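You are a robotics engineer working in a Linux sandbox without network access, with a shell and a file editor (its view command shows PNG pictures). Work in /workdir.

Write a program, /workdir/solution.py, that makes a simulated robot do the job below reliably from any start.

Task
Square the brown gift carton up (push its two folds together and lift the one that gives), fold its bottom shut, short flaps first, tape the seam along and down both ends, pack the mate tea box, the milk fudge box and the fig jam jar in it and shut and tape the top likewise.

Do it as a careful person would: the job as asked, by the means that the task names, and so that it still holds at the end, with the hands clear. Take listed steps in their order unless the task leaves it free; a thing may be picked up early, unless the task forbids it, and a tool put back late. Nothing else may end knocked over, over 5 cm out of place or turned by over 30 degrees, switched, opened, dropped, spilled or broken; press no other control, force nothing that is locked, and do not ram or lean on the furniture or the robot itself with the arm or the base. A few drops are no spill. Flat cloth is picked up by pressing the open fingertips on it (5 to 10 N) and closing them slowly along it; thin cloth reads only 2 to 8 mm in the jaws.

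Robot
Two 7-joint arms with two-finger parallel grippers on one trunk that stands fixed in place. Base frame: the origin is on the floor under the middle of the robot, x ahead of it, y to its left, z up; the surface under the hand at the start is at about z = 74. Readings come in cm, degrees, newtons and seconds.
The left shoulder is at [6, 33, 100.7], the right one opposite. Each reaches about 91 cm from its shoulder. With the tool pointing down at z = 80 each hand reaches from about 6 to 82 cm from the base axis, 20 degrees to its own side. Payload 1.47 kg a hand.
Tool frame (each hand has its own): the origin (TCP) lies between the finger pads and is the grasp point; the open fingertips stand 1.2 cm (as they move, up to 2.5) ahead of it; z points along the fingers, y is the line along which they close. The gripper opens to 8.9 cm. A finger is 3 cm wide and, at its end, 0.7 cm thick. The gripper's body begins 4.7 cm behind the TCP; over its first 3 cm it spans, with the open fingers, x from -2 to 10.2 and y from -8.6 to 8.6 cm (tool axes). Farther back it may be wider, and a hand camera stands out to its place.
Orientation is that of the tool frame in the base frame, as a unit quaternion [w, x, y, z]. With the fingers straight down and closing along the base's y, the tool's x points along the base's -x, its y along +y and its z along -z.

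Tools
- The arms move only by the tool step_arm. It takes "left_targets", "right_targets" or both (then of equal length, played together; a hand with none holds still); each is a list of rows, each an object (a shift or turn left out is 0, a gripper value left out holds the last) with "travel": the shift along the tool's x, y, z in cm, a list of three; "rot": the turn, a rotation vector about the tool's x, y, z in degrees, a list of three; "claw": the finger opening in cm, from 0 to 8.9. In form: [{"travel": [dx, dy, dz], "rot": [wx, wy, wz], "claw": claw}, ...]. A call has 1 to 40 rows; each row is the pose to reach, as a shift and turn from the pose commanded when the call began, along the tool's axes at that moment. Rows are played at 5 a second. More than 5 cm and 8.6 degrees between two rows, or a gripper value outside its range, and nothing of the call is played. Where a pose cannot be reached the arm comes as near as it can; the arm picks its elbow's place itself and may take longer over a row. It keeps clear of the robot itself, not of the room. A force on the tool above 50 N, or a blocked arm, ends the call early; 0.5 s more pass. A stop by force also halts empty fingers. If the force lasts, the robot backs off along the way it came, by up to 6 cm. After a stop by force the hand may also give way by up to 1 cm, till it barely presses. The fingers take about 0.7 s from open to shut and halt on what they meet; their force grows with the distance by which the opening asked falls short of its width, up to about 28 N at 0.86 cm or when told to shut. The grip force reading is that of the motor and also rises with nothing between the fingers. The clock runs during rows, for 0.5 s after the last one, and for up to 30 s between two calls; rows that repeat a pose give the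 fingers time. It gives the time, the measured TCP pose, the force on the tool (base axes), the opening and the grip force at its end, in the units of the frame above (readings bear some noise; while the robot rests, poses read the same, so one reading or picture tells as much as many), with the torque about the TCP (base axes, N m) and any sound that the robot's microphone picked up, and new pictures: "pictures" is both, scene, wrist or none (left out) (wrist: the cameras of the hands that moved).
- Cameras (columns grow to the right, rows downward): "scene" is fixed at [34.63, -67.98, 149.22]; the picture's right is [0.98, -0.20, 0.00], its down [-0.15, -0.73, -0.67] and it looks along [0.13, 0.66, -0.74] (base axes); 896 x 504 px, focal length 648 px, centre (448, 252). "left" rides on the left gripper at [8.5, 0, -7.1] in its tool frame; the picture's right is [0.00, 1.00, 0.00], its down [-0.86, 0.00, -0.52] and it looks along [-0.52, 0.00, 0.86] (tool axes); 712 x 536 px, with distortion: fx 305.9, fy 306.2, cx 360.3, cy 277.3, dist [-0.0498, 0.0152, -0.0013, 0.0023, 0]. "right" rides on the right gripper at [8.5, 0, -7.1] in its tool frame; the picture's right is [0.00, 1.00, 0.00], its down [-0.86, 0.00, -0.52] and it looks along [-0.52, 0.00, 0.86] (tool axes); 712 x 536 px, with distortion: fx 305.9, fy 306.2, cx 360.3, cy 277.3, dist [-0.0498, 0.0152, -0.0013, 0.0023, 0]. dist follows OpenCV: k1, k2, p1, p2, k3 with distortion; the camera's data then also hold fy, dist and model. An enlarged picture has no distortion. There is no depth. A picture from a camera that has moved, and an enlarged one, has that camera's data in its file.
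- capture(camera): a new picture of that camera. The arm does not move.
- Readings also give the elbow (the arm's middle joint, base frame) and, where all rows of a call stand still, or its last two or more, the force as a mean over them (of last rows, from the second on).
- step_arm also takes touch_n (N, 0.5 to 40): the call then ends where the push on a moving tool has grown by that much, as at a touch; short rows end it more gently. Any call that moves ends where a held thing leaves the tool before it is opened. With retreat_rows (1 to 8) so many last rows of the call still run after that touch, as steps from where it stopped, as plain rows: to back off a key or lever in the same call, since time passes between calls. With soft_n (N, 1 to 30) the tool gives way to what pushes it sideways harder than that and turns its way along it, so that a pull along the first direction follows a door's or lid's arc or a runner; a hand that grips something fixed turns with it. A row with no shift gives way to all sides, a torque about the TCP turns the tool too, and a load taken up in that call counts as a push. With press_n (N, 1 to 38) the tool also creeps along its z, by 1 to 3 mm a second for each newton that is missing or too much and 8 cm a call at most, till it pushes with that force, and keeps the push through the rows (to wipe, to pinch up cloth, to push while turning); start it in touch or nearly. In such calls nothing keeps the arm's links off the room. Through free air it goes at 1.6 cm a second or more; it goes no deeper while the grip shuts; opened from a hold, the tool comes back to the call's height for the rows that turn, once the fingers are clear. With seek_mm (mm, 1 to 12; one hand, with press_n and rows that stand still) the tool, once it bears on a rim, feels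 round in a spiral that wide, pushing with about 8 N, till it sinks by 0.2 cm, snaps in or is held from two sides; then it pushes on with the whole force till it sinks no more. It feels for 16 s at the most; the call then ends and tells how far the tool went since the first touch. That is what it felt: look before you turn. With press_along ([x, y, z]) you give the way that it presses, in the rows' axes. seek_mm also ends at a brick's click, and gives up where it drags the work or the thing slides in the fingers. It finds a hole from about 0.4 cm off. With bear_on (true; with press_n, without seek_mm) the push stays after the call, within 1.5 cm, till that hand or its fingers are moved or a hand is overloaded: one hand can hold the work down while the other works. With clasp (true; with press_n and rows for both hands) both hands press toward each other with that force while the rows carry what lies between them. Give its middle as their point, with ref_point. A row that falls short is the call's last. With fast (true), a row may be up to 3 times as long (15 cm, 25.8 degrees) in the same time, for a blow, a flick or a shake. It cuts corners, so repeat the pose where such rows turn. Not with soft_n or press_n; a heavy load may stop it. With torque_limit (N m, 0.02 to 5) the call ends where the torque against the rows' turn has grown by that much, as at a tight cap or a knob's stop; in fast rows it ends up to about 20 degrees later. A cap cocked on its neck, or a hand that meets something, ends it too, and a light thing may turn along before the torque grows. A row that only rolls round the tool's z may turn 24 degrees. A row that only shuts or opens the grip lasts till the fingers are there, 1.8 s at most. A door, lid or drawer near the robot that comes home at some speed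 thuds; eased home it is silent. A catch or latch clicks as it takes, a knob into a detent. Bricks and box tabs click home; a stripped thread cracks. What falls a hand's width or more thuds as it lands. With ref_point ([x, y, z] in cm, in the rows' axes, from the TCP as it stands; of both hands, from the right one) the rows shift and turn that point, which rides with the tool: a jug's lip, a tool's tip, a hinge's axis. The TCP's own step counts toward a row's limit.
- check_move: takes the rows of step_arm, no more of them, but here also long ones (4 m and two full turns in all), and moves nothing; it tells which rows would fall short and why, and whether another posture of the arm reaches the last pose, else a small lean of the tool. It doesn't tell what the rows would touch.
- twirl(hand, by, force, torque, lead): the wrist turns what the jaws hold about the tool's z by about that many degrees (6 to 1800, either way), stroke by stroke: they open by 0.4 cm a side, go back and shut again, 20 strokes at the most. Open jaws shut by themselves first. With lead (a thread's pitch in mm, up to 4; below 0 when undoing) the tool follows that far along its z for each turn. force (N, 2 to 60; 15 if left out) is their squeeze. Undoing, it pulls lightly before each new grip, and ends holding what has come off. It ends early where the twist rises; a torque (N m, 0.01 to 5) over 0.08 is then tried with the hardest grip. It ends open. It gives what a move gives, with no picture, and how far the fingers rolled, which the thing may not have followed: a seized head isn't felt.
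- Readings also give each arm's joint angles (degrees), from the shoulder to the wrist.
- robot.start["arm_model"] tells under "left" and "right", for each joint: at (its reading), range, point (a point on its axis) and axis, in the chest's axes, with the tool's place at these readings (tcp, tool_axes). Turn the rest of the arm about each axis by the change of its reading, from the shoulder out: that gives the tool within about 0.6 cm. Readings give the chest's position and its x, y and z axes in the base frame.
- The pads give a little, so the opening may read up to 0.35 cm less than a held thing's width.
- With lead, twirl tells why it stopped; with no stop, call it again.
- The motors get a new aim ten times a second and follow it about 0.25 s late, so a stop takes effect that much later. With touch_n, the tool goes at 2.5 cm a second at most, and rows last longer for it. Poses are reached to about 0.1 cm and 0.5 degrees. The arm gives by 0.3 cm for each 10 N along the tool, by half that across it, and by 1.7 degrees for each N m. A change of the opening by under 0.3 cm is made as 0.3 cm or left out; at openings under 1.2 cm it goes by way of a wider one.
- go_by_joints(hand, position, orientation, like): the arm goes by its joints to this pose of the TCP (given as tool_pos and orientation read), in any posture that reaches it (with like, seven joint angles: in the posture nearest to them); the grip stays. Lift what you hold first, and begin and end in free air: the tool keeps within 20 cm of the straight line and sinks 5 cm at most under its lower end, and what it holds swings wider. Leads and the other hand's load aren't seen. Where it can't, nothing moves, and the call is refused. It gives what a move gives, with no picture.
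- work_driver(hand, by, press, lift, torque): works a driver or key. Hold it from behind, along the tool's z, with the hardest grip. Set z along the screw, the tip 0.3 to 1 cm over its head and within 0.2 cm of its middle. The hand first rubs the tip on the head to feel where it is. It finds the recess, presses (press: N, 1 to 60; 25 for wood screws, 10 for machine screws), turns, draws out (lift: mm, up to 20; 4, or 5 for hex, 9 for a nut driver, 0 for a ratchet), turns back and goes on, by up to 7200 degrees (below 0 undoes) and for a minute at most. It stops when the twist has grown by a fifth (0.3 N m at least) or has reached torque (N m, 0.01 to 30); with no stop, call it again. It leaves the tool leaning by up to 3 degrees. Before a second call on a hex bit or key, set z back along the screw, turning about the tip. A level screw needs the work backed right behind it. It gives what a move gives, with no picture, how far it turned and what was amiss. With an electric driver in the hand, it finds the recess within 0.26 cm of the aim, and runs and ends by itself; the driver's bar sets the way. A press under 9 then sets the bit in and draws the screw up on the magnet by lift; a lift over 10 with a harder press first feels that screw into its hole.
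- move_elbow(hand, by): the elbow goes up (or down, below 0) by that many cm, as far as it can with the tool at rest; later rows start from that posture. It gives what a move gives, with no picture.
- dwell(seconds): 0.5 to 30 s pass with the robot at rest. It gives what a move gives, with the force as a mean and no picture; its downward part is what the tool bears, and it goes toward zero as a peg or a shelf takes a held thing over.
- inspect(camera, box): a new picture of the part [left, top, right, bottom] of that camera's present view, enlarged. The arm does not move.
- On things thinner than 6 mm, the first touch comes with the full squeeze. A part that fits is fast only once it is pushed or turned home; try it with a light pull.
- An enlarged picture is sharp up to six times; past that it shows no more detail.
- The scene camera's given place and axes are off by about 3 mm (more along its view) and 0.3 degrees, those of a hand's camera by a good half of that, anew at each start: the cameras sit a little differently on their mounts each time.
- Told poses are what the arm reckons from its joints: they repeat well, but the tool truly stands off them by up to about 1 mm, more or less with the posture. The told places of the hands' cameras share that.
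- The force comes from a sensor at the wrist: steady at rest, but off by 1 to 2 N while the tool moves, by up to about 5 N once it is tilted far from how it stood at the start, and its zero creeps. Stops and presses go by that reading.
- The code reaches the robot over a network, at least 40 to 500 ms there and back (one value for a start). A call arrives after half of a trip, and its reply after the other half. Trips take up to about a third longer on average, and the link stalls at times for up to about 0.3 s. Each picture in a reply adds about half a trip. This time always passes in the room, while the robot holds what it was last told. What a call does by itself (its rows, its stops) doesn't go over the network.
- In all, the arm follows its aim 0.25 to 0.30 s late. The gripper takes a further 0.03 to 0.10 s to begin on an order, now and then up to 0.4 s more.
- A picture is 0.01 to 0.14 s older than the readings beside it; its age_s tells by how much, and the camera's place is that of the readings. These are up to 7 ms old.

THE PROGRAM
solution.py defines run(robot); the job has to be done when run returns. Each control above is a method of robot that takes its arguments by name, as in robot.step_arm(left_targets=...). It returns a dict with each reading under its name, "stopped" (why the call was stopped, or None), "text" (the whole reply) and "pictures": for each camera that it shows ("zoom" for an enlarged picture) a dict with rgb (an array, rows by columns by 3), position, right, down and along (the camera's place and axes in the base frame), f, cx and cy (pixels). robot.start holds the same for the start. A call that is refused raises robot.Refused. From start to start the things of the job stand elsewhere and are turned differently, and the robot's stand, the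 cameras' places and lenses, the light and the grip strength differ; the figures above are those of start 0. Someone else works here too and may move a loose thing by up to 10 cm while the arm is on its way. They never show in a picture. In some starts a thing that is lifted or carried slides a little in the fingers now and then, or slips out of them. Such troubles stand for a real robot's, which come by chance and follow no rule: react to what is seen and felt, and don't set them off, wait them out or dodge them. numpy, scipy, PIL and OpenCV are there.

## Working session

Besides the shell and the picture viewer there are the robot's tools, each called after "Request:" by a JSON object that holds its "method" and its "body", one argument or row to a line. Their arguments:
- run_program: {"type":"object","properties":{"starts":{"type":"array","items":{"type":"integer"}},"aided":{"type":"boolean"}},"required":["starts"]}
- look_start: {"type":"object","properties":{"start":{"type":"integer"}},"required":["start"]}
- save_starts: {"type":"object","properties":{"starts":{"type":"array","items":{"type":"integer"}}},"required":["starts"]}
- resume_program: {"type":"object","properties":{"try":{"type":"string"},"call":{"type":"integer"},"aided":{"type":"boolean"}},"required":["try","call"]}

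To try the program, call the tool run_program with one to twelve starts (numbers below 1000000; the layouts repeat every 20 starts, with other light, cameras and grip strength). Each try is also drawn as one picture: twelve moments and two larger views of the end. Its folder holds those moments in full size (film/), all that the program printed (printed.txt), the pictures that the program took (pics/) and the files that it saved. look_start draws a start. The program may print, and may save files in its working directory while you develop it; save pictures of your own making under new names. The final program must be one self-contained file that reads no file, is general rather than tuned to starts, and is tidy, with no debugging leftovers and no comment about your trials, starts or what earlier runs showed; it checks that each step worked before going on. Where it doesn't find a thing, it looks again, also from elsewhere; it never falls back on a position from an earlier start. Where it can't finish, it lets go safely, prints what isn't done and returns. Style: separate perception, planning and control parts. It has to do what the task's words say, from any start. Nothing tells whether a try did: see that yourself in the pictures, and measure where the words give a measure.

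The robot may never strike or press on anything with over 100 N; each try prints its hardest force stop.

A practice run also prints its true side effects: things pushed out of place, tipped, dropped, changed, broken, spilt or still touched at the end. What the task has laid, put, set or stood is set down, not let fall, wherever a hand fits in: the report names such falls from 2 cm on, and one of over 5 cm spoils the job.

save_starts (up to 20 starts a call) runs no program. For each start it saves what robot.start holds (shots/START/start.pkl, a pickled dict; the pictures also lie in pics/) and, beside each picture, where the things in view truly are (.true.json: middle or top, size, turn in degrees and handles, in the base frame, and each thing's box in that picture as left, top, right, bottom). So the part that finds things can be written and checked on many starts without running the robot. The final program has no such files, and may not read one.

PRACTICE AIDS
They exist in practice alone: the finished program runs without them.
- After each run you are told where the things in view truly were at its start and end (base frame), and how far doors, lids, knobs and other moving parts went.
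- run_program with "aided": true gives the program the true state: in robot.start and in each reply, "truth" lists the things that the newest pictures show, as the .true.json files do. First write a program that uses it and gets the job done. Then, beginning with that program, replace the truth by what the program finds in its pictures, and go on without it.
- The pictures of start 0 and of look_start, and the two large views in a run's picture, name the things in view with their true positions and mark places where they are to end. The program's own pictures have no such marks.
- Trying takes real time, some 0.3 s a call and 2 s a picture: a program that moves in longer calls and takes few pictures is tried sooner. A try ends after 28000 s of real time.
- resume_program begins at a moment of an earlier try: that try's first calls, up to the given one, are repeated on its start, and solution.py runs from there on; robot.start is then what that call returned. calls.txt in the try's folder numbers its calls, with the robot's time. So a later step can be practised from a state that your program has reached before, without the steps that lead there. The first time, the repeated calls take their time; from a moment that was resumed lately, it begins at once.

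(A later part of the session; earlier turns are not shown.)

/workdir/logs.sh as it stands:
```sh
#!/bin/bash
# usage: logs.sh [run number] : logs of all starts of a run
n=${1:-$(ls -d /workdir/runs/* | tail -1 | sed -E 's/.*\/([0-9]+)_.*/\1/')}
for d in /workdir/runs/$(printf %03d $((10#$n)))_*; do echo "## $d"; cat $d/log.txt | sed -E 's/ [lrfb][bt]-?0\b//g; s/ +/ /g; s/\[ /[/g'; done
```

Request:
{"method": "run_program", "body": {
  "starts": [2,3,7,10,14,19],
  "aided": true
}}

```text
start 2: the program ran to its end; ended at 627 s after 281 calls; force stops 0; side effects: none; picture: runs/038_start2/film.png
truly, at the start (base frame, cm): brown gift carton middle [38.1, -10.9, 74.2], turned -78.0 degrees; mate tea box middle [42.3, 16.2, 76.0], turned -124.0 degrees; brown gift carton inside top [33.8, -11.8, 82.8], turned -78.0 degrees; milk fudge box middle [53.6, 19.9, 75.5], turned -122.0 degrees; fig jam jar middle [54.3, 3.1, 77.0], turned -73.0 degrees; brown gift carton back wall middle [41.7, -27.5, 75.2], turned to 178.0 degrees (shut 90.0, open 0.0); brown gift carton back bottom flap middle [32.5, -29.4, 75.2], turned to 0.0 degrees (shut 90.0, open 0.0); brown gift carton right wall middle [42.4, -30.9, 74.5], turned to 2.0 degrees (shut 90.0, open 0.0); brown gift carton back top flap middle [50.9, -25.5, 75.2], turned to 0.0 degrees (shut 90.0, open 0.0); brown gift carton right bottom flap middle [33.6, -32.8, 74.5], turned to -0.0 degrees (shut 90.0, open 0.0); brown gift carton right top flap middle [51.2, -29.0, 74.5], turned to -0.0 degrees (shut 90.0, open 0.0); brown gift carton left wall middle [37.4, -7.4, 74.9], turned to 2.0 degrees (shut 90.0, open 0.0); brown gift carton front bottom flap middle [29.0, -12.8, 74.2],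 turned to 0.0 degrees (shut 90.0, open 0.0); brown gift carton front top flap middle [47.3, -8.9, 74.2], turned to 0.0 degrees (shut 90.0, open 0.0); brown gift carton left bottom flap middle [28.6, -9.3, 74.9], turned to 0.0 degrees (shut 90.0, open 0.0); brown gift carton left top flap middle [46.2, -5.5, 74.9], turned to 0.0 degrees (shut 90.0, open 0.0)
truly, at the end (base frame, cm): brown gift carton middle [38.1, -10.9, 74.2], turned -78.0 degrees; mate tea box middle [42.8, 15.8, 76.0], turned -124.0 degrees; brown gift carton inside top [33.8, -11.8, 82.8], turned -78.0 degrees; milk fudge box middle [54.0, 19.7, 75.5], turned -123.0 degrees; fig jam jar middle [54.7, 2.6, 77.0], turned -71.0 degrees; brown gift carton left top flap middle [46.2, -5.5, 74.9], turned to 0.0 degrees (shut 90.0, open 0.0); brown gift carton front top flap middle [47.3, -8.9, 74.2], turned to 0.0 degrees (shut 90.0, open 0.0); brown gift carton left wall middle [37.4, -7.4, 74.9], turned to 2.0 degrees (shut 90.0, open 0.0); brown gift carton back top flap middle [50.9, -25.5, 75.2], turned to 0.0 degrees (shut 90.0, open 0.0); brown gift carton left bottom flap middle [28.6, -9.3, 74.9], turned to 0.0 degrees (shut 90.0, open 0.0); leaflet middle [75.3, -22.0, 87.3], turned -90.0 degrees; brown gift carton front bottom flap middle [29.0, -12.8, 74.2], turned to 0.0 degrees (shut 90.0, open 0.0); brown gift carton right top flap middle [51.2, -29.0, 74.5], turned to -0.0 degrees (shut 90.0, open 0.0); brown gift carton back wall middle [41.7, -27.5, 75.2], turned to 178.0 degrees (shut 90.0, open 0.0); brown gift carton right wall middle [42.4, -30.9, 74.5], turned to 2.0 degrees (shut 90.0, open 0.0); brown gift carton back bottom flap middle [32.5, -29.4, 75.2], turned to 0.0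 degrees (shut 90.0, open 0.0)
truly, parts that move: brown gift carton back wall turns from 90 (shut) to 0 (open) degrees: 178 at the start, 178 to 178 on the way, 178 at the end; brown gift carton back bottom flap turns from 90 (shut) to 0 (open) degrees: 0 at the start, 0 to 0 on the way, 0 at the end; brown gift carton right wall turns from 90 (shut) to 0 (open) degrees: 2 at the start, 2 to 2 on the way, 2 at the end; brown gift carton back top flap turns from 90 (shut) to 0 (open) degrees: 0 at the start, 0 to 0 on the way, 0 at the end; brown gift carton right bottom flap turns from 90 (shut) to 0 (open) degrees: -0 at the start, -0 to -0 on the way, -0 at the end; brown gift carton right top flap turns from 90 (shut) to 0 (open) degrees: -0 at the start, -0 to -0 on the way, -0 at the end; brown gift carton left wall turns from 90 (shut) to 0 (open) degrees: 2 at the start, 2 to 2 on the way, 2 at the end; brown gift carton front bottom flap turns from 90 (shut) to 0 (open) degrees: 0 at the start, 0 to 0 on the way, 0 at the end

start 3: the program ran to its end; ended at 422 s after 218 calls; force stops 0; side effects: none; picture: runs/038_start3/film.png
truly, at the start (base frame, cm): brown gift carton middle [41.0, -14.7, 74.2], turned -81.0 degrees; mate tea box middle [34.6, 9.1, 76.0], turned 20.0 degrees; brown gift carton inside top [36.6, -15.4, 82.8], turned -81.0 degrees; milk fudge box middle [56.4, 11.9, 75.5], turned -72.0 degrees; fig jam jar middle [46.4, 11.6, 77.0], turned 8.0 degrees; brown gift carton left wall middle [40.5, -11.2, 74.9], turned to 2.0 degrees (shut 90.0, open 0.0); brown gift carton back wall middle [43.6, -31.5, 75.2], turned to 178.0 degrees (shut 90.0, open 0.0); brown gift carton left bottom flap middle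 [31.6, -12.6, 74.9], turned to 0.0 degrees (shut 90.0, open 0.0); brown gift carton left top flap middle [49.3, -9.9, 74.9], turned to 0.0 degrees (shut 90.0, open 0.0); brown gift carton front bottom flap middle [31.7, -16.2, 74.2], turned to 0.0 degrees (shut 90.0, open 0.0); brown gift carton front top flap middle [50.3, -13.3, 74.2], turned to 0.0 degrees (shut 90.0, open 0.0); brown gift carton back bottom flap middle [34.3, -33.0, 75.2], turned to 0.0 degrees (shut 90.0, open 0.0); brown gift carton back top flap middle [52.9, -30.1, 75.2], turned to 0.0 degrees (shut 90.0, open 0.0); brown gift carton right wall middle [44.2, -35.0, 74.5], turned to 2.0 degrees (shut 90.0, open 0.0); brown gift carton right bottom flap middle [35.3, -36.4, 74.5], turned to -0.0 degrees (shut 90.0, open 0.0); brown gift carton right top flap middle [53.0, -33.6, 74.5], turned to -0.0 degrees (shut 90.0, open 0.0)
truly, at the end (base frame, cm): mate tea box middle [34.6, 9.0, 76.0], turned 20.0 degrees; brown gift carton inside top [36.6, -15.4, 82.8], turned -81.0 degrees; milk fudge box middle [58.1, 3.8, 75.5], turned -72.0 degrees; fig jam jar middle [46.6, 11.4, 77.0], turned 13.0 degrees; brown gift carton left top flap middle [49.3, -9.9, 74.9], turned to 0.0 degrees (shut 90.0, open 0.0); brown gift carton left wall middle [40.5, -11.2, 74.9], turned to 2.0 degrees (shut 90.0, open 0.0); brown gift carton front top flap middle [50.3, -13.3, 74.2], turned to 0.0 degrees (shut 90.0, open 0.0); brown gift carton left bottom flap middle [31.6, -12.6, 74.9], turned to 0.0 degrees (shut 90.0, open 0.0); brown gift carton front bottom flap middle [31.7, -16.2, 74.2], turned to 0.0 degrees (shut 90.0, open 0.0); leaflet middle [72.7, -22.8, 87.3], turned -99.0 degrees; brown gift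 carton back top flap middle [52.9, -30.1, 75.2], turned to 0.0 degrees (shut 90.0, open 0.0); red tape gun middle [35.2, -70.6, 78.9], turned 81.0 degrees; brown gift carton right wall middle [44.2, -35.0, 74.5], turned to 2.0 degrees (shut 90.0, open 0.0); brown gift carton back wall middle [43.6, -31.5, 75.2], turned to 178.0 degrees (shut 90.0, open 0.0); brown gift carton right bottom flap middle [35.3, -36.4, 74.5], turned to -0.0 degrees (shut 90.0, open 0.0); brown gift carton back bottom flap middle [34.3, -33.0, 75.2], turned to 0.0 degrees (shut 90.0, open 0.0)
truly, parts that move: brown gift carton left wall turns from 90 (shut) to 0 (open) degrees: 2 at the start, 2 to 2 on the way, 2 at the end; brown gift carton back wall turns from 90 (shut) to 0 (open) degrees: 178 at the start, 178 to 178 on the way, 178 at the end; brown gift carton left bottom flap turns from 90 (shut) to 0 (open) degrees: 0 at the start, 0 to 0 on the way, 0 at the end; brown gift carton left top flap turns from 90 (shut) to 0 (open) degrees: 0 at the start, 0 to 0 on the way, 0 at the end; brown gift carton front bottom flap turns from 90 (shut) to 0 (open) degrees: 0 at the start, 0 to 0 on the way, 0 at the end; brown gift carton front top flap turns from 90 (shut) to 0 (open) degrees: 0 at the start, 0 to 0 on the way, 0 at the end; brown gift carton back bottom flap turns from 90 (shut) to 0 (open) degrees: 0 at the start, 0 to 0 on the way, 0 at the end; brown gift carton back top flap turns from 90 (shut) to 0 (open) degrees: 0 at the start, 0 to 0 on the way, 0 at the end

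start 7: the program ran to its end; ended at 617 s after 282 calls; force stops 0; side effects: none; picture: runs/038_start7/film.png
truly, at the start (base frame, cm): brown gift carton middle [57.0, -12.6, 74.2], turned -86.0 degrees; mate tea box middle [71.8, 16.6, 76.0], turned -176.0 degrees; brown gift carton inside top [52.5, -12.8, 82.8], turned -86.0 degrees; milk fudge box middle [72.4, 8.0, 75.5], turned 5.0 degrees; fig jam jar middle [61.0, 7.3, 77.0], turned -173.0 degrees; brown gift carton left bottom flap middle [47.8, -9.6, 74.9], turned to 0.0 degrees (shut 90.0, open 0.0); brown gift carton front bottom flap middle [47.6, -13.2, 74.2], turned to 0.0 degrees (shut 90.0, open 0.0); brown gift carton left wall middle [56.8, -9.1, 74.9], turned to 2.0 degrees (shut 90.0, open 0.0); brown gift carton back bottom flap middle [48.7, -30.1, 75.2], turned to 0.0 degrees (shut 90.0, open 0.0); brown gift carton left top flap middle [65.7, -8.5, 74.9], turned to 0.0 degrees (shut 90.0, open 0.0); brown gift carton right bottom flap middle [49.3, -33.6, 74.5], turned to -0.0 degrees (shut 90.0, open 0.0); brown gift carton back wall middle [58.1, -29.5, 75.2], turned to 178.0 degrees (shut 90.0, open 0.0); brown gift carton front top flap middle [66.4, -12.0, 74.2], turned to 0.0 degrees (shut 90.0, open 0.0)
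truly, at the end (base frame, cm): mate tea box middle [71.9, 16.3, 76.0], turned -178.0 degrees; brown gift carton inside top [52.6, -12.8, 82.8], turned -86.0 degrees; milk fudge box middle [72.4, 7.9, 75.5], turned 5.0 degrees; fig jam jar middle [60.8, 7.2, 77.0], turned -172.0 degrees; brown gift carton left top flap middle [65.8, -8.5, 74.9], turned to 0.0 degrees (shut 90.0, open 0.0); brown gift carton left wall middle [56.8, -9.1, 74.9], turned to 2.0 degrees (shut 90.0, open 0.0); brown gift carton front top flap middle [66.4, -12.0, 74.2], turned to 0.0 degrees (shut 90.0, open 0.0); brown gift carton left bottom flap middle [47.8, -9.6, 74.9], turned to 0.0 degrees (shut 90.0, open 0.0); brown gift carton front bottom flap middle [47.6, -13.2, 74.2], turned to 0.0 degrees (shut 90.0, open 0.0); leaflet middle [84.4, -21.3, 87.3], turned -94.0 degrees; brown gift carton back top flap middle [67.4, -28.9, 75.2], turned to 0.0 degrees (shut 90.0, open 0.0); brown gift carton back wall middle [58.1, -29.5, 75.2], turned to 178.0 degrees (shut 90.0, open 0.0); brown gift carton back bottom flap middle [48.7, -30.1, 75.1], turned to 0.4 degrees (shut 90.0, open 0.0); brown gift carton right top flap middle [67.3, -32.5, 74.5], turned to -0.0 degrees (shut 90.0, open 0.0); brown gift carton right wall middle [58.3, -33.0, 74.5], turned to 2.0 degrees (shut 90.0, open 0.0); brown gift carton right bottom flap middle [49.3, -33.6, 74.5], turned to -0.0 degrees (shut 90.0, open 0.0)
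truly, parts that move: brown gift carton left bottom flap turns from 90 (shut) to 0 (open) degrees: 0 at the start, 0 to 0 on the way, 0 at the end; brown gift carton front bottom flap turns from 90 (shut) to 0 (open) degrees: 0 at the start, 0 to 0 on the way, 0 at the end; brown gift carton left wall turns from 90 (shut) to 0 (open) degrees: 2 at the start, 2 to 2 on the way, 2 at the end; brown gift carton back bottom flap turns from 90 (shut) to 0 (open) degrees: 0 at the start, 0 to 0.4 on the way, 0.4 at the end; brown gift carton left top flap turns from 90 (shut) to 0 (open) degrees: 0 at the start, 0 to 0 on the way, 0 at the end; brown gift carton right bottom flap turns from 90 (shut) to 0 (open) degrees: -0 at the start, -0 to -0 on the way, -0 at the end; brown gift carton back wall turns from 90 (shut) to 0 (open) degrees: 178 at the start, 178 to 178 on the way, 178 at the end; brown gift carton front top flap turns from 90 (shut) to 0 (open) degrees: 0 at the start, 0 to 0 on the way, 0 at the end

start 10: the program ran to its end; ended at 602 s after 280 calls; force stops 0; side effects: none; picture: runs/038_start10/film.png
truly, at the start (base frame, cm): brown gift carton middle [33.4, -11.5, 74.2], turned -92.0 degrees; mate tea box middle [37.0, 13.2, 76.0], turned 146.0 degrees; brown gift carton inside top [28.9, -11.4, 82.8], turned -92.0 degrees; milk fudge box middle [50.6, 14.7, 75.5], turned 85.0 degrees; fig jam jar middle [25.1, 9.2, 77.0], turned -97.0 degrees; brown gift carton back top flap middle [42.0, -28.9, 75.2], turned to 0.0 degrees (shut 90.0, open 0.0); brown gift carton front top flap middle [42.7, -11.9, 74.2], turned to 0.0 degrees (shut 90.0, open 0.0); brown gift carton left top flap middle [42.5, -8.4, 74.9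], turned to 0.0 degrees (shut 90.0, open 0.0); leaflet middle [66.1, -16.9, 87.3], turned -84.0 degrees; brown gift carton back wall middle [32.7, -28.5, 75.2], turned to 178.0 degrees (shut 90.0, open 0.0); brown gift carton left wall middle [33.5, -8.0, 74.9], turned to 2.0 degrees (shut 90.0, open 0.0); brown gift carton right top flap middle [41.5, -32.4, 74.5], turned to -0.0 degrees (shut 90.0, open 0.0); brown gift carton right wall middle [32.5, -32.0, 74.5], turned to 2.0 degrees (shut 90.0, open 0.0); brown gift carton back bottom flap middle [23.3, -28.1, 75.2], turned to 0.0 degrees (shut 90.0, open 0.0); brown gift carton front bottom flap middle [24.0, -11.2, 74.2], turned to 0.0 degrees (shut 90.0, open 0.0); brown gift carton left bottom flap middle [24.5, -7.7, 74.9], turned to 0.0 degrees (shut 90.0, open 0.0)
truly, at the end (base frame, cm): mate tea box middle [37.2, 13.3, 76.0], turned 146.0 degrees; brown gift carton inside top [28.8, -11.4, 82.8], turned -92.0 degrees; milk fudge box middle [49.7, 14.7, 75.5], turned 84.0 degrees; fig jam jar middle [25.4, 9.4, 77.0], turned -95.0 degrees; brown gift carton left bottom flap middle [24.4, -7.7, 74.9], turned to 0.0 degrees (shut 90.0, open 0.0); brown gift carton left wall middle [33.4, -8.0, 74.9], turned to 2.0 degrees (shut 90.0, open 0.0); brown gift carton front bottom flap middle [23.9, -11.2, 74.2], turned to 0.0 degrees (shut 90.0, open 0.0); brown gift carton left top flap middle [42.4, -8.3, 74.9], turned to 0.0 degrees (shut 90.0, open 0.0); brown gift carton front top flap middle [42.7, -11.9, 74.2], turned to 0.0 degrees (shut 90.0, open 0.0); brown gift carton back bottom flap middle [23.3, -28.2, 75.2], turned to 0.0 degrees (shut 90.0, open 0.0); brown gift carton back wall middle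 [32.7, -28.5, 75.2], turned to 178.0 degrees (shut 90.0, open 0.0); red tape gun middle [43.9, -53.4, 76.9], turned 14.0 degrees; brown gift carton right bottom flap middle [23.6, -31.7, 74.5], turned to -0.0 degrees (shut 90.0, open 0.0); brown gift carton back top flap middle [42.1, -28.8, 75.1], turned to 0.2 degrees (shut 90.0, open 0.0); brown gift carton right wall middle [32.6, -32.0, 74.5], turned to 2.0 degrees (shut 90.0, open 0.0); brown gift carton right top flap middle [41.6, -32.3, 74.5], turned to -0.0 degrees (shut 90.0, open 0.0)
truly, parts that move: brown gift carton back top flap turns from 90 (shut) to 0 (open) degrees: 0 at the start, 0 to 0.2 on the way, 0.2 at the end; brown gift carton front top flap turns from 90 (shut) to 0 (open) degrees: 0 at the start, 0 to 0 on the way, 0 at the end; brown gift carton left top flap turns from 90 (shut) to 0 (open) degrees: 0 at the start, 0 to 0 on the way, 0 at the end; brown gift carton back wall turns from 90 (shut) to 0 (open) degrees: 178 at the start, 178 to 178 on the way, 178 at the end; brown gift carton left wall turns from 90 (shut) to 0 (open) degrees: 2 at the start, 2 to 2 on the way, 2 at the end; brown gift carton right top flap turns from 90 (shut) to 0 (open) degrees: -0 at the start, -0 to -0 on the way, -0 at the end; brown gift carton right wall turns from 90 (shut) to 0 (open) degrees: 2 at the start, 2 to 2 on the way, 2 at the end; brown gift carton back bottom flap turns from 90 (shut) to 0 (open) degrees: 0 at the start, 0 to 0 on the way, 0 at the end

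start 14: the program ran to its end; ended at 562 s after 278 calls; force stops 0; side effects: none; picture: runs/038_start14/film.png
truly, at the start (base frame, cm): brown gift carton middle [47.8, -5.2, 74.2], turned -84.0 degrees; mate tea box middle [52.4, 26.3, 76.0], turned 174.0 degrees; brown gift carton inside top [43.3, -5.6, 82.8], turned -84.0 degrees; milk fudge box middle [72.0, 14.3, 75.5], turned -52.0 degrees; fig jam jar middle [41.8, 14.2, 77.0], turned -138.0 degrees; brown gift carton back wall middle [49.4, -22.1, 75.2], turned to 178.0 degrees (shut 90.0, open 0.0); brown gift carton back bottom flap middle [40.1, -23.0, 75.2], turned to 0.0 degrees (shut 90.0, open 0.0); brown gift carton front bottom flap middle [38.4, -6.1, 74.2], turned to 0.0 degrees (shut 90.0, open 0.0); brown gift carton left wall middle [47.4, -1.7, 74.9], turned to 2.0 degrees (shut 90.0, open 0.0); brown gift carton left bottom flap middle [38.5, -2.6, 74.9], turned to 0.0 degrees (shut 90.0, open 0.0); brown gift carton right wall middle [49.8, -25.6, 74.5], turned to 2.0 degrees (shut 90.0, open 0.0); brown gift carton right bottom flap middle [40.8, -26.5, 74.5], turned to -0.0 degrees (shut 90.0, open 0.0); brown gift carton back top flap middle [58.8, -21.2, 75.2], turned to 0.0 degrees (shut 90.0, open 0.0); brown gift carton front top flap middle [57.1, -4.3, 74.2], turned to 0.0 degrees (shut 90.0, open 0.0); brown gift carton left top flap middle [56.4, -0.8, 74.9], turned to 0.0 degrees (shut 90.0, open 0.0); brown gift carton right top flap middle [58.7, -24.7, 74.5], turned to -0.0 degrees (shut 90.0, open 0.0)
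truly, at the end (base frame, cm): mate tea box middle [52.3, 26.4, 76.0], turned 174.0 degrees; brown gift carton inside top [43.3, -5.6, 82.8], turned -84.0 degrees; milk fudge box middle [72.0, 14.3, 75.5], turned -52.0 degrees; fig jam jar middle [41.8, 14.6, 77.0], turned -138.0 degrees; brown gift carton left wall middle [47.4, -1.7, 74.9], turned to 2.0 degrees (shut 90.0, open 0.0); brown gift carton left bottom flap middle [38.5, -2.6, 74.9], turned to 0.0 degrees (shut 90.0, open 0.0); brown gift carton front bottom flap middle [38.4, -6.1, 74.2], turned to 0.0 degrees (shut 90.0, open 0.0); brown gift carton left top flap middle [56.4, -0.8, 74.9], turned to 0.0 degrees (shut 90.0, open 0.0); brown gift carton front top flap middle [57.1, -4.3, 74.2], turned to 0.0 degrees (shut 90.0, open 0.0); brown gift carton back wall middle [49.4, -22.1, 75.2], turned to 178.0 degrees (shut 90.0, open 0.0); brown gift carton back bottom flap middle [40.1, -23.0, 75.2], turned to 0.0 degrees (shut 90.0, open 0.0); brown gift carton back top flap middle [58.8, -21.2, 75.2], turned to 0.0 degrees (shut 90.0, open 0.0); brown gift carton right wall middle [49.8, -25.6, 74.5], turned to 2.0 degrees (shut 90.0, open 0.0); brown gift carton right bottom flap middle [40.8, -26.5, 74.5], turned to -0.0 degrees (shut 90.0, open 0.0); red tape gun middle [52.9, -48.8, 76.9], turned 15.0 degrees; brown gift carton right top flap middle [58.7, -24.7, 74.5], turned to -0.0 degrees (shut 90.0, open 0.0)
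truly, parts that move: brown gift carton back wall turns from 90 (shut) to 0 (open) degrees: 178 at the start, 178 to 178 on the way, 178 at the end; brown gift carton back bottom flap turns from 90 (shut) to 0 (open) degrees: 0 at the start, 0 to 0 on the way, 0 at the end; brown gift carton front bottom flap turns from 90 (shut) to 0 (open) degrees: 0 at the start, 0 to 0 on the way, 0 at the end; brown gift carton left wall turns from 90 (shut) to 0 (open) degrees: 2 at the start, 2 to 2 on the way, 2 at the end; brown gift carton left bottom flap turns from 90 (shut) to 0 (open) degrees: 0 at the start, 0 to 0 on the way, 0 at the end; brown gift carton right wall turns from 90 (shut) to 0 (open) degrees: 2 at the start, 2 to 2 on the way, 2 at the end; brown gift carton right bottom flap turns from 90 (shut) to 0 (open) degrees: -0 at the start, -0 to -0 on the way, -0 at the end; brown gift carton back top flap turns from 90 (shut) to 0 (open) degrees: 0 at the start, 0 to 0 on the way, 0 at the end

start 19: the program ran to its end; ended at 516 s after 278 calls; force stops 0; side effects: none; picture: runs/038_start19/film.png
truly, at the start (base frame, cm): brown gift carton middle [37.7, -7.0, 74.2], turned -62.0 degrees; mate tea box middle [32.7, 18.9, 76.0], turned -116.0 degrees; brown gift carton inside top [33.7, -9.1, 82.8], turned -62.0 degrees; milk fudge box middle [55.8, 27.6, 75.5], turned 120.0 degrees; fig jam jar middle [35.0, 30.3, 77.0], turned 148.0 degrees; brown gift carton front top flap middle [46.0, -2.6, 74.2], turned to 0.0 degrees (shut 90.0, open 0.0); brown gift carton left top flap middle [44.0, 0.3, 74.9], turned to 0.0 degrees (shut 90.0, open 0.0); brown gift carton back top flap middle [53.9, -17.6, 75.2], turned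 to 0.0 degrees (shut 90.0, open 0.0); brown gift carton left wall middle [36.0, -3.9, 74.9], turned to 2.0 degrees (shut 90.0, open 0.0); brown gift carton back wall middle [45.6, -22.0, 75.2], turned to 178.0 degrees (shut 90.0, open 0.0); brown gift carton front bottom flap middle [29.4, -11.4, 74.2], turned to 0.0 degrees (shut 90.0, open 0.0); brown gift carton left bottom flap middle [28.1, -8.1, 74.9], turned to 0.0 degrees (shut 90.0, open 0.0); brown gift carton back bottom flap middle [37.4, -26.4, 75.2], turned to 0.0 degrees (shut 90.0, open 0.0); leaflet middle [73.2, -9.1, 87.3], turned -88.0 degrees
truly, at the end (base frame, cm): brown gift carton middle [37.6, -7.0, 74.2], turned -61.0 degrees; mate tea box middle [32.7, 18.9, 76.0], turned -116.0 degrees; brown gift carton inside top [33.6, -9.1, 82.8], turned -61.0 degrees; milk fudge box middle [56.0, 27.6, 75.5], turned 119.0 degrees; fig jam jar middle [35.0, 30.5, 77.0], turned 146.0 degrees; brown gift carton left top flap middle [43.8, 0.4, 74.9], turned to 0.0 degrees (shut 90.0, open 0.0); brown gift carton left wall middle [35.9, -3.9, 74.9], turned to 2.0 degrees (shut 90.0, open 0.0); brown gift carton front top flap middle [45.8, -2.5, 74.2], turned to 0.0 degrees (shut 90.0, open 0.0); brown gift carton left bottom flap middle [28.0, -8.2, 74.9], turned to 0.0 degrees (shut 90.0, open 0.0); red tape gun middle [43.9, -48.9, 76.9], turned 12.0 degrees; brown gift carton front bottom flap middle [29.3, -11.5, 74.2], turned to 0.0 degrees (shut 90.0, open 0.0); brown gift carton back bottom flap middle [37.4, -26.4, 75.1], turned to 0.1 degrees (shut 90.0, open 0.0)
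truly, parts that move: brown gift carton front top flap turns from 90 (shut) to 0 (open) degrees: 0 at the start, 0 to 0 on the way, 0 at the end; brown gift carton left top flap turns from 90 (shut) to 0 (open) degrees: 0 at the start, 0 to 0 on the way, 0 at the end; brown gift carton back top flap turns from 90 (shut) to 0 (open) degrees: 0 at the start, 0 to 0 on the way, 0 at the end; brown gift carton left wall turns from 90 (shut) to 0 (open) degrees: 2 at the start, 2 to 2 on the way, 2 at the end; brown gift carton back wall turns from 90 (shut) to 0 (open) degrees: 178 at the start, 178 to 178 on the way, 178 at the end; brown gift carton front bottom flap turns from 90 (shut) to 0 (open) degrees: 0 at the start, 0 to 0 on the way, 0 at the end; brown gift carton left bottom flap turns from 90 (shut) to 0 (open) degrees: 0 at the start, 0 to 0 on the way, 0 at the end; brown gift carton back bottom flap turns from 90 (shut) to 0 (open) degrees: 0 at the start, 0 to 0.1 on the way, 0.1 at the end
```

```bash
cd /workdir; ./logs.sh | grep -v 'laid back' | cut -c1-150 | awk '/seat/{printf "%s%s", (p?" ":""), substr($0,index($0,"] [")+2); p=1; next} {if(p)print ""; p=0; print}' | grep -v 'tape gun (' | cut -c1-170
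```

```text
## /workdir/runs/038_start10
 #2 carton (33.34 -11.90 87.5) 3.0 [0.76] err -0.06 -0.40 -0.5 
site (41.00 -17.00 90.0) (19.0, 58.5, -47.0, 9.0)
[-0.18 0.6 2.32] 0.69 [90] [-0.18 0.62 2.38] 0.69 [90] [-0.12 0.66 2.52] 0.66 [87] [0.06 -0.08 -0.2 ] 0.85 [2]
[-0.05 0.29 1.61] 0.81 [90] [-0.04 0.28 1.51] 0.82 [90] [-0.16 0.57 2.57] 0.66 [88] [-0.01 0.31 3.91] 0.84 [0]
[-0.24 0.69 2.79] 0.67 [90] [-0.27 0.75 2.95] 0.65 [90] [-0.19 0.65 2.86] 0.65 [87] [-0.06 0.09 0.32] 0.86 [3]
[-0.18 0.64 2.54] 0.71 [90] [-0.19 0.67 2.68] 0.71 [90] [-0.15 0.7 2.86] 0.63 [87] [-0.01 0.09 0.12] 0.87 [3]
[-0.24 0.7 2.74] 0.64 [89] [-0.27 0.75 2.91] 0.63 [89] [-0.26 0.79 3.22] 0.58 [87] [-0.08 0.15 0.7 ] 0.82 [3]
 #38 tea box (36.96 13.01 145.9) [0.69] err -0.04 -0.19 -0.1
 #39 close tea box (36.95 13.42 145.9) [0.67] err -0.05 0.22 -0.1
 in hand [0.3 0. 1.6] 11 4.93 13.6
 #41 fudge box (50.63 14.53 85.0) [0.85] err 0.03 -0.17 0.0
 #42 close fudge box (50.20 14.64 84.6) [0.88] err -0.40 -0.06 -0.4
 in hand [0.4 0. 1.4] 9 4.65 13.3
 #44 jam jar (25.09 9.04 1.6) [0.81] err -0.01 -0.16 -81.4
 #45 close jam jar (25.19 9.37 14.5) [0.77] err 0.09 0.17 -68.5
 in hand [0.5 -0. 1.5] 9 5.33 16.5
 #47 tea box (37.12 13.13 145.7) [0.67] err -0.08 -0.27 -0.3
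 #48 close tea box (37.05 13.56 145.8) [0.7] err -0.15 0.16 -0.2
 in hand [0.5 0. 1.4] 11 4.93 12.9
 #50 fudge box (50.26 14.58 85.1) [0.85] err 0.06 -0.22 1.1
 #51 close fudge box (49.84 14.66 84.1) [0.88] err -0.36 -0.14 0.1
 in hand [0.5 -0. 1.6] 10 4.65 12.4
 #53 jam jar (25.27 9.13 10.0) [0.81] err -0.03 -0.17 -74.0
 #54 close jam jar (25.37 9.47 33.6) [0.78] err 0.07 0.17 -50.4
 in hand [0.4 0. 1.3] 9 5.33 17.0
## /workdir/runs/038_start14
 #2 carton (47.79 -5.61 95.3) 4.0 [0.79] err -0.01 -0.41 -0.7 LW2
site (46.00 -15.00 90.0) (29.5, 70.0, -42.5, 13.0)
 swung right [37. -53. -53. 132. -29. 44. -15.] [62. -84. -52. 128. -66. 70. 9.]
[0.05 0.15 2.02] 0.84 [92] [0.05 0.17 2.08] 0.85 [92] [0.15 0.37 2.93] 0.85 [90] [0.06 0.11 3.44] 0.83 [1]
 swung right [37. -53. -53. 132. -29. 43. -15.] [63. -84. -52. 128. -66. 71. 8.]
[0.8 0.04 1.6 ] 0.84 [91] [0.9 -0.09 1.31] 0.78 [91] [0.79 0.14 2.15] 0.86 [90] [0.67 0.14 1.91] 0.87 [0]
 swung right [38. -54. -53. 132. -29. 44. -16.] [63. -84. -52. 127. -65. 71. 7.]
[0.04 0.2 0.86] 0.84 [90] [0.12 0.02 -0.03] 0.74 [90] [0.04 0.23 1.07] 0.85 [90] [-0.02 0. 0.04] 0.83 [1]
 swung right [38. -54. -54. 131. -28. 44. -18.] [63. -85. -52. 127. -65. 71. 6.]
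[0.06 -0.05 -0.02] 0.78 [90] [0.08 0.03 -0.01] 0.78 [90] [0.07 0.03 0.45] 0.84 [90] [-0.13 0.16 0.85] 0.87 [1]
[0.13 -0.12 0.48] 0.74 [91] [0.13 -0.11 0.46] 0.75 [91] [-0.01 0.3 1.94] 0.84 [90] [-0.11 0.38 1.85] 0.84 [1]
 #38 tea box (52.41 25.99 174.3) [0.83] err 0.01 -0.31 0.3
 #39 close tea box (52.42 26.26 174.3) [0.76] err 0.02 -0.04 0.3
 in hand [0.4 -0. 1. ] 9 4.91 14.6
 #41 fudge box (72.50 14.18 128.4) [0.79] err 0.50 -0.12 0.4
 check left [0. 0. -6. -0. 0. -0. -4. 0.] dip0 [31. -5. -15. 97. 4. 81. 143.] [52. 39. -7. 90. 3. 59. -12.] left hand would fall short: row 7, 8, 9, 1
 check left [0. 0. -6. -0. 0. -0. -4. 0.] dip0 [31. -5. -15. 97. 4. 81. 143.] [52. 39. -7. 90. 3. 59. -12.] left hand would fall short: row 7, 8, 9, 1
 check left [0. 0. -6. -0. 0. -0. -4. 0.] dip0 [8. -5. 6. 97. 5. 81. 142.] [33. 40. 18. 90. -14. 60. -1.] left hand would fall short: row 7, 8, 9, 10,
 check left [0. 0. -6. -0. 0. -0. -4. 0.] dip0 [4. -5. 10. 97. 6. 81. 141.] [30. 41. 22. 90. -18. 61. 1.] left hand would fall short: row 7, 8, 9, 10,
 check left [0. 0. -6. -0. 0. -0. -4. 0.] dip0 [4. -5. 10. 97. 6. 81. 141.] [30. 41. 22. 90. -18. 61. 1.] left hand would fall short: row 8, 9, 10, 11
TROUBLE the left arm cannot reach what it has to z113.0 t377 call 192 L F[0. -0.1 0.2] g8.87 R F[0. -0.6 -0.7] g8.87 LW2 | [47.8, -5.2, 74.2] y-84.0 t
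[([72.0, 14.3, 75.5], -52.0, 0)]
 #42 jam jar (41.69 13.94 8.4) [0.81] err -0.11 -0.26 -33.6
 #43 close jam jar (41.66 14.23 12.3) [0.68] err -0.14 0.03 -29.7
 in hand [0.6 -0. 1.4] 9 5.41 16.2
 #45 tea box (52.38 26.08 -5.5) [0.83] err -0.02 -0.32 0.5
 #46 close tea box (52.39 26.38 -5.4) [0.75] err -0.01 -0.02 0.6
 in hand [0.5 -0. 1. ] 9 4.91 15.5
 #48 fudge box (72.51 14.21 128.8) [0.79] err 0.51 -0.09 0.8
 check left [0. 0. -6. -0. 0. -0. -4. 0.] dip0 [30. -5. -15. 97. 3. 81. 144.] [52. 39. -7. 90. 3. 59. -12.] left hand would fall short: row 7, 8, 9, 1
 check left [0. 0. -6. -0. 0. -0. -4. 0.] dip0 [30. -5. -15. 97. 3. 81. 144.] [52. 39. -7. 90. 3. 59. -12.] left hand would fall short: row 7, 8, 9, 1
 check left [0. 0. -6. -0. 0. -0. -4. 0.] dip0 [4. -5. 10. 97. 6. 81. 142.] [30. 41. 22. 90. -18. 61. 1.] left hand would fall short: row 7, 8, 9, 10,
 check left [0. 0. -6. -0. 0. -0. -4. 0.] dip0 [4. -5. 10. 97. 6. 81. 142.] [30. 41. 22. 90. -18. 61. 1.] left hand would fall short: row 7, 8, 9, 10,
 check left [0. 0. -6. -0. 0. -0. -4. 0.] dip0 [4. -5. 10. 97. 6. 81. 142.] [30. 41. 22. 90. -18. 61. 1.] left hand would fall short: row 8, 9, 10, 11
TROUBLE the left arm cannot reach what it has to z112.9 t507 call 255 L F[0.2 -1. -0.4] g8.87 R F[-0.2 -0.9 -0.5] g8.87 LW2 | [47.8, -5.2, 74.2] y-84.
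[([72.0, 14.3, 75.5], -52.0, 0)]
 #49 jam jar (41.67 14.08 -0.6) [0.82] err -0.03 -0.22 -43.6
 #50 close jam jar (41.65 14.40 9.3) [0.68] err -0.05 0.10 -33.7
 in hand [0.6 -0. 1.5] 9 5.41 16.8
## /workdir/runs/038_start19
 #2 carton (37.88 -7.44 118.0) 3.0 [0.75] err 0.18 -0.44 0.0 LW2
site (46.00 -15.00 90.0) (19.5, 65.0, -42.5, 17.5)
 swung right [22. -68. -44. 141. -28. 54. -18.] [47. -91. -44. 137. -56. 75. 3.]
[-0.08 0.19 1.81] 0.85 [90] [-0.07 0.24 1.89] 0.85 [90] [-0.02 0.2 1.78] 0.85 [88] [0. 0.14 1.18] 0.86 [1]
[-0.03 0.2 2.26] 0.84 [91] [-0.03 0.13 2.11] 0.84 [91] [-0.03 0.16 2.26] 0.83 [88] [0.53 0.26 3.38] 0.85 [1]
[-0.05 0.27 1.85] 0.85 [90] [-0.07 0.32 1.95] 0.85 [90] [-0.22 0.47 2.84] 0.8 [88] [0.03 0.07 1.5 ] 0.83 [1]
[0.01 0.01 1.27] 0.84 [91] [-0. 0.08 1.55] 0.85 [91] [0.05 0.08 1.76] 0.84 [89] [0.14 0.04 3.15] 0.84 [2]
[0.58 0.06 4.08] 0.81 [93] [0.56 0.14 4.39] 0.84 [93] [0.66 0.17 4.67] 0.84 [89] [0.73 -0.02 3.46] 0.78 [1]
 #38 tea box (33.01 18.52 64.8) [0.79] err 0.31 -0.38 0.8
 check left [-12. 0. -5. 0. 0. -0. -4. 0.] dip0 [61. -32. -15. 118. -20. 98. -68.] [54. 43. -3. 86. 15. 41. 131.] left hand would fall short: row 8, 9
 check left [-12. 0. -5. 0. 0. -0. -4. 0.] dip0 [60. -31. -15. 118. -20. 98. -69.] [53. 43. -2. 86. 14. 41. 132.] left hand would fall short: row 8, 9
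 check left [-13. 0. -5. 0. 0. -0. -3. 0.] dip0 [51. -30. -8. 118. -17. 96. -73.] [45. 43. 8. 87. 5. 40. 137.] left hand would fall short: row 8, 9, 1
 check left [-12. 0. -5. 0. 0. -0. -4. 0.] dip0 [61. -32. -15. 118. -20. 98. -68.] [54. 43. -3. 86. 15. 41. 131.] left hand would fall short: row 8, 9
 check left [-12. 0. -5. 0. 0. -0. -4. 0.] dip0 [61. -32. -15. 118. -20. 98. -68.] [54. 43. -3. 86. 15. 41. 131.] left hand would fall short: row 9, 1
TROUBLE the left arm cannot reach what it has to z112.9 t310 call 171 L F[0. 0.5 -0.2] g8.88 R F[0.3 -0.2 0. ] g8.88 LW2 | [37.6, -7.0, 74.2] y-61.0 t
[([32.7, 18.9, 76.0], -116.0, 0)]
 #39 fudge box (55.90 27.17 119.2) [0.85] err 0.10 -0.43 -0.8
 #40 close fudge box (55.72 27.86 119.7) [0.7] err -0.08 0.26 -0.3
 in hand [0.5 -0. 1.8] 8 4.68 12.9
 #42 jam jar (35.15 30.01 -2.0) [0.87] err 0.15 -0.29 30.0
 #43 close jam jar (34.86 30.38 9.5) [0.71] err -0.14 0.08 41.5
 in hand [0.5 0.1 1.4] 9 5.31 18.3
 #45 tea box (33.01 18.52 64.8) [0.79] err 0.31 -0.38 0.8
 check left [-12. 0. -5. 0. 0. -0. -4. 0.] dip0 [61. -32. -15. 118. -20. 98. -68.] [54. 43. -3. 86. 15. 41. 131.] left hand would fall short: row 8, 9
 check left [-12. 0. -5. 0. 0. -0. -4. 0.] dip0 [60. -31. -15. 118. -20. 98. -69.] [53. 43. -2. 86. 14. 41. 132.] left hand would fall short: row 8, 9
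 check left [-13. 0. -5. 0. 0. -0. -3. 0.] dip0 [51. -30. -8. 118. -17. 96. -73.] [45. 43. 8. 87. 5. 40. 137.] left hand would fall short: row 8, 9, 1
 check left [-12. 0. -5. 0. 0. -0. -4. 0.] dip0 [61. -32. -15. 118. -20. 98. -68.] [54. 43. -3. 86. 15. 41. 131.] left hand would fall short: row 8, 9
 check left [-12. 0. -5. 0. 0. -0. -4. 0.] dip0 [61. -32. -15. 118. -20. 98. -68.] [54. 43. -3. 86. 15. 41. 131.] left hand would fall short: row 9, 1
TROUBLE the left arm cannot reach what it has to z113.0 t423 call 234 L F[0.4 0.6 0.1] g8.84 R F[0.8 -0.3 0.1] g8.88 LW2 | [37.6, -7.0, 74.2] y-61.0 t
[([32.7, 18.9, 76.0], -116.0, 0)]
 #46 fudge box (55.98 27.22 119.5) [0.84] err 0.08 -0.38 -0.5
 #47 close fudge box (55.93 27.59 119.5) [0.6] err 0.03 -0.01 -0.5
 in hand [0.3 -0. 1.5] 9 4.68 13.1
 #49 jam jar (35.15 30.19 1.7) [0.87] err 0.15 -0.31 35.7
 #50 close jam jar (34.86 30.60 26.0) [0.73] err -0.14 0.10 60.0
 in hand [0.6 0. 1.7] 9 5.27 18.5
## /workdir/runs/038_start2
 #2 carton (38.28 -11.02 101.9) 3.0 [0.63] err 0.18 -0.12 -0.1 RW2
site (46.00 -21.00 90.0) (19.0, 68.0, -52.0, 1.5)
[0.12 -0.11 -0.09] 0.86 [90] [0.19 -0.29 -0.45] 0.83 [91] [0.09 0.01 0.53] 0.81 [91] [-0.05 0.1 0.68] 0.79 [1]
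[0.11 0.08 -0.01] 0.84 [90] [0.09 0.12 0.11] 0.82 [90] [0.1 -0.01 0.22] 0.79 [90] [-0.09 0.2 0.69] 0.73 [1]
[0.25 -0.3 -1.17] 0.84 [90] [0.27 -0.5 -1.7 ] 0.73 [90] [0.16 -0.2 -0.41] 0.83 [92] [0.01 0.05 0.25] 0.79 [1]
 refused it found no way there; nothing moved
[0.11 -0.05 0.22] 0.85 [91] [0.11 -0.01 0.39] 0.85 [91] [0.11 -0.09 0.46] 0.82 [90] [-0.08 0.17 1.05] 0.77 [0]
[0.09 0.08 0.4 ] 0.85 [90] [-0.03 0.25 0.91] 0.8 [90] [0.09 -0.06 0.22] 0.84 [89] [-0.07 0.17 0.69] 0.79 [0]
 #38 tea box (42.57 16.36 56.4) [0.8] err 0.27 0.16 0.4
 #39 close tea box (42.55 16.11 56.0) [0.71] err 0.25 -0.09 -0.0
 in hand [0.3 -0.1 1.1] 9 4.92 15.7
 #41 fudge box (54.00 20.19 58.3) [0.86] err 0.40 0.29 0.3
 #42 close fudge box (53.76 19.70 57.6) [0.87] err 0.16 -0.20 -0.4
 in hand [0.3 0.1 1.5] 9 4.64 12.6
 #44 jam jar (54.59 3.28 2.9) [0.86] err 0.29 0.18 75.9
 #45 close jam jar (54.32 2.91 13.2) [0.56] err 0.02 -0.19 86.2
 in hand [0.7 -0. 1.4] 9 5.32 16.3
 #47 tea box (42.81 16.09 56.4) [0.8] err 0.21 0.09 0.4
 #48 close tea box (42.78 15.85 55.8) [0.71] err 0.18 -0.15 -0.2
 in hand [0.5 -0. 1. ] 9 4.92 16.0
 #50 fudge box (54.20 20.07 58.0) [0.86] err 0.30 0.27 1.0
 #51 close fudge box (53.97 19.61 57.6) [0.88] err 0.07 -0.19 0.6
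 in hand [0.4 0. 1.4] 9 4.64 13.4
 #53 jam jar (54.78 3.06 10.5) [0.87] err 0.28 0.16 82.5
 #54 close jam jar (54.45 2.74 9.6) [0.56] err -0.05 -0.16 81.6
 in hand [0.5 0. 1.6] 9 5.28 16.2
## /workdir/runs/038_start3
 #2 carton (40.82 -15.11 98.5) 4.0 [0.79] err -0.18 -0.41 -0.5 RW2 BW178
site (46.00 -21.00 90.0) (19.0, 64.0, -52.5, 6.0)
[0.01 0.08 0.45] 0.67 [90] [0.01 0.09 0.45] 0.67 [90] [0.07 -0.04 0.57] 0.71 [90] [-0.03 0.01 0.15] 0.73 [1]
TROUBLE a move was stopped: stopped in row 40 (right hand): the held thing left the tool; the commanded pose is now the measured one z113.6 t105 call 
[([35.2, -70.6, 78.9], 81.0, 90)]
 #13 tape gun None [0] err 
 #15 tape gun None [0] err 
TROUBLE the tape gun is not found z103.8 t135 call 80 L F[0.3 -0.5 1. ] g8.87 R F[-0.3 0.2 -0.1] g8.87 RW2 BW178 | [41.0, -14.7, 74.2] y-81.0 t0
[([35.2, -70.6, 78.9], 81.0, 90)]
 #16 tea box (34.43 9.19 20.2) [0.74] err -0.17 0.09 0.2
 #17 close tea box (34.69 9.12 20.1) [0.7] err 0.09 0.02 0.1
 in hand [0.2 0. 1.1] 9 4.96 14.1
 #19 fudge box (56.69 11.80 108.7) [0.85] err 0.29 -0.10 0.7
 #20 close fudge box (56.41 11.91 107.4) [0.81] err 0.01 0.01 -0.6
 in hand [0.2 -0.1 1.5] 9 4.67 12.8
 #22 jam jar (46.49 11.64 10.3) [0.86] err 0.09 0.04 2.3
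 #23 close jam jar (46.38 11.52 32.6) [0.53] err -0.02 -0.08 24.6
 in hand [0.5 0. 1.5] 9 5.41 16.6
 #25 tea box (34.45 9.10 20.4) [0.74] err -0.15 0.10 0.4
 #26 close tea box (34.70 9.04 20.3) [0.72] err 0.10 0.04 0.3
 in hand [0.1 0.1 1. ] 9 4.91 13.2
 #28 fudge box (56.78 11.81 108.2) [0.85] err 0.18 -0.09 0.2
 #29 close fudge box (56.52 11.91 107.0) [0.8] err -0.08 0.01 -1.0
TROUBLE the fudge box is not in the hand z86.0 t370 call 195 L F[-0.1 0.2 -0.1] g7.36 R F[-0.3 -0.2 0.6] g8.87 RW2 BW178 LW2 | [41.0, -14.7, 74.2] y-8
[([58.1, 3.8, 75.5], -72.0, 0)]
 #30 jam jar (46.64 11.47 5.3) [0.85] err 0.04 -0.03 -7.7
 #31 close jam jar (46.48 11.32 12.4) [0.56] err -0.12 -0.18 -0.6
 in hand [0.6 0.1 1.4] 9 5.36 16.6
## /workdir/runs/038_start7
 #2 carton (56.67 -12.87 93.9) 3.0 [0.72] err -0.33 -0.27 -0.1 
site (46.00 -15.00 90.0) (34.0, 76.0, -52.5, 25.0)
[0. 0.29 1.05] 0.86 [90] [-0. 0.32 1.16] 0.85 [90] [0.02 0.37 1.34] 0.85 [89] [-0.03 0.04 0.16] 0.85 [1]
[0.2 -0.23 -0.75] 0.78 [90] [0.22 -0.24 -0.8 ] 0.78 [90] [0.1 0.1 0.51] 0.86 [91] [0.04 -0.11 -0.5 ] 0.86 [0]
[-0.04 0.31 1.08] 0.84 [90] [-0.06 0.38 1.41] 0.82 [90] [0.01 0.19 0.74] 0.86 [88] [0.03 -0.11 -0.68] 0.81 [0]
[-0.1 0.42 1.49] 0.86 [90] [-0.1 0.43 1.52] 0.85 [90] [0.02 0.29 1.13] 0.86 [88] [-0.12 0.27 1.17] 0.87 [1]
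 swung right [54. -51. -71. 112. -30. 48. -25.] [69. -80. -60. 109. -64. 70. -6.]
[0.05 0.24 1.07] 0.83 [90] [0.05 0.27 1.23] 0.84 [90] [-0.01 0.46 2.02] 0.86 [89] [-0.05 0.13 0.87] 0.86 [2]
 #38 tea box (71.33 16.47 3.8) [0.77] err -0.47 -0.13 -0.2
 #39 close tea box (71.60 16.47 3.3) [0.65] err -0.20 -0.13 -0.7
 in hand [0.2 -0. 1.2] 9 4.93 14.9
 #41 fudge box (72.06 7.87 4.4) [0.74] err -0.34 -0.13 -0.6
 #42 close fudge box (72.18 8.04 4.9) [0.78] err -0.22 0.04 -0.1
 in hand [0. 0. 1.5] 9 4.69 14.9
 #44 jam jar (60.62 7.24 10.0) [0.86] err -0.38 -0.06 3.0
 #45 close jam jar (60.88 7.33 20.2) [0.62] err -0.12 0.03 13.2
 in hand [0.3 0.1 1.5] 9 5.37 21.1
 #47 tea box (71.38 16.13 3.0) [0.78] err -0.42 -0.17 0.0
 #48 close tea box (71.64 16.17 2.4) [0.64] err -0.16 -0.13 -0.6
 in hand [0.3 0.1 1.2] 9 4.93 15.3
 #50 fudge box (72.03 7.91 4.3) [0.77] err -0.37 -0.09 -0.7
 #51 close fudge box (72.16 8.07 5.0) [0.78] err -0.24 0.07 0.0
 in hand [-0.1 -0. 1.6] 9 4.69 14.0
 #53 jam jar (60.52 7.17 2.4) [0.87] err -0.38 -0.03 -4.6
 #54 close jam jar (60.77 7.28 1.8) [0.65] err -0.13 0.08 -5.2
 in hand [0.3 0. 1.8] 9 5.37 20.1
```

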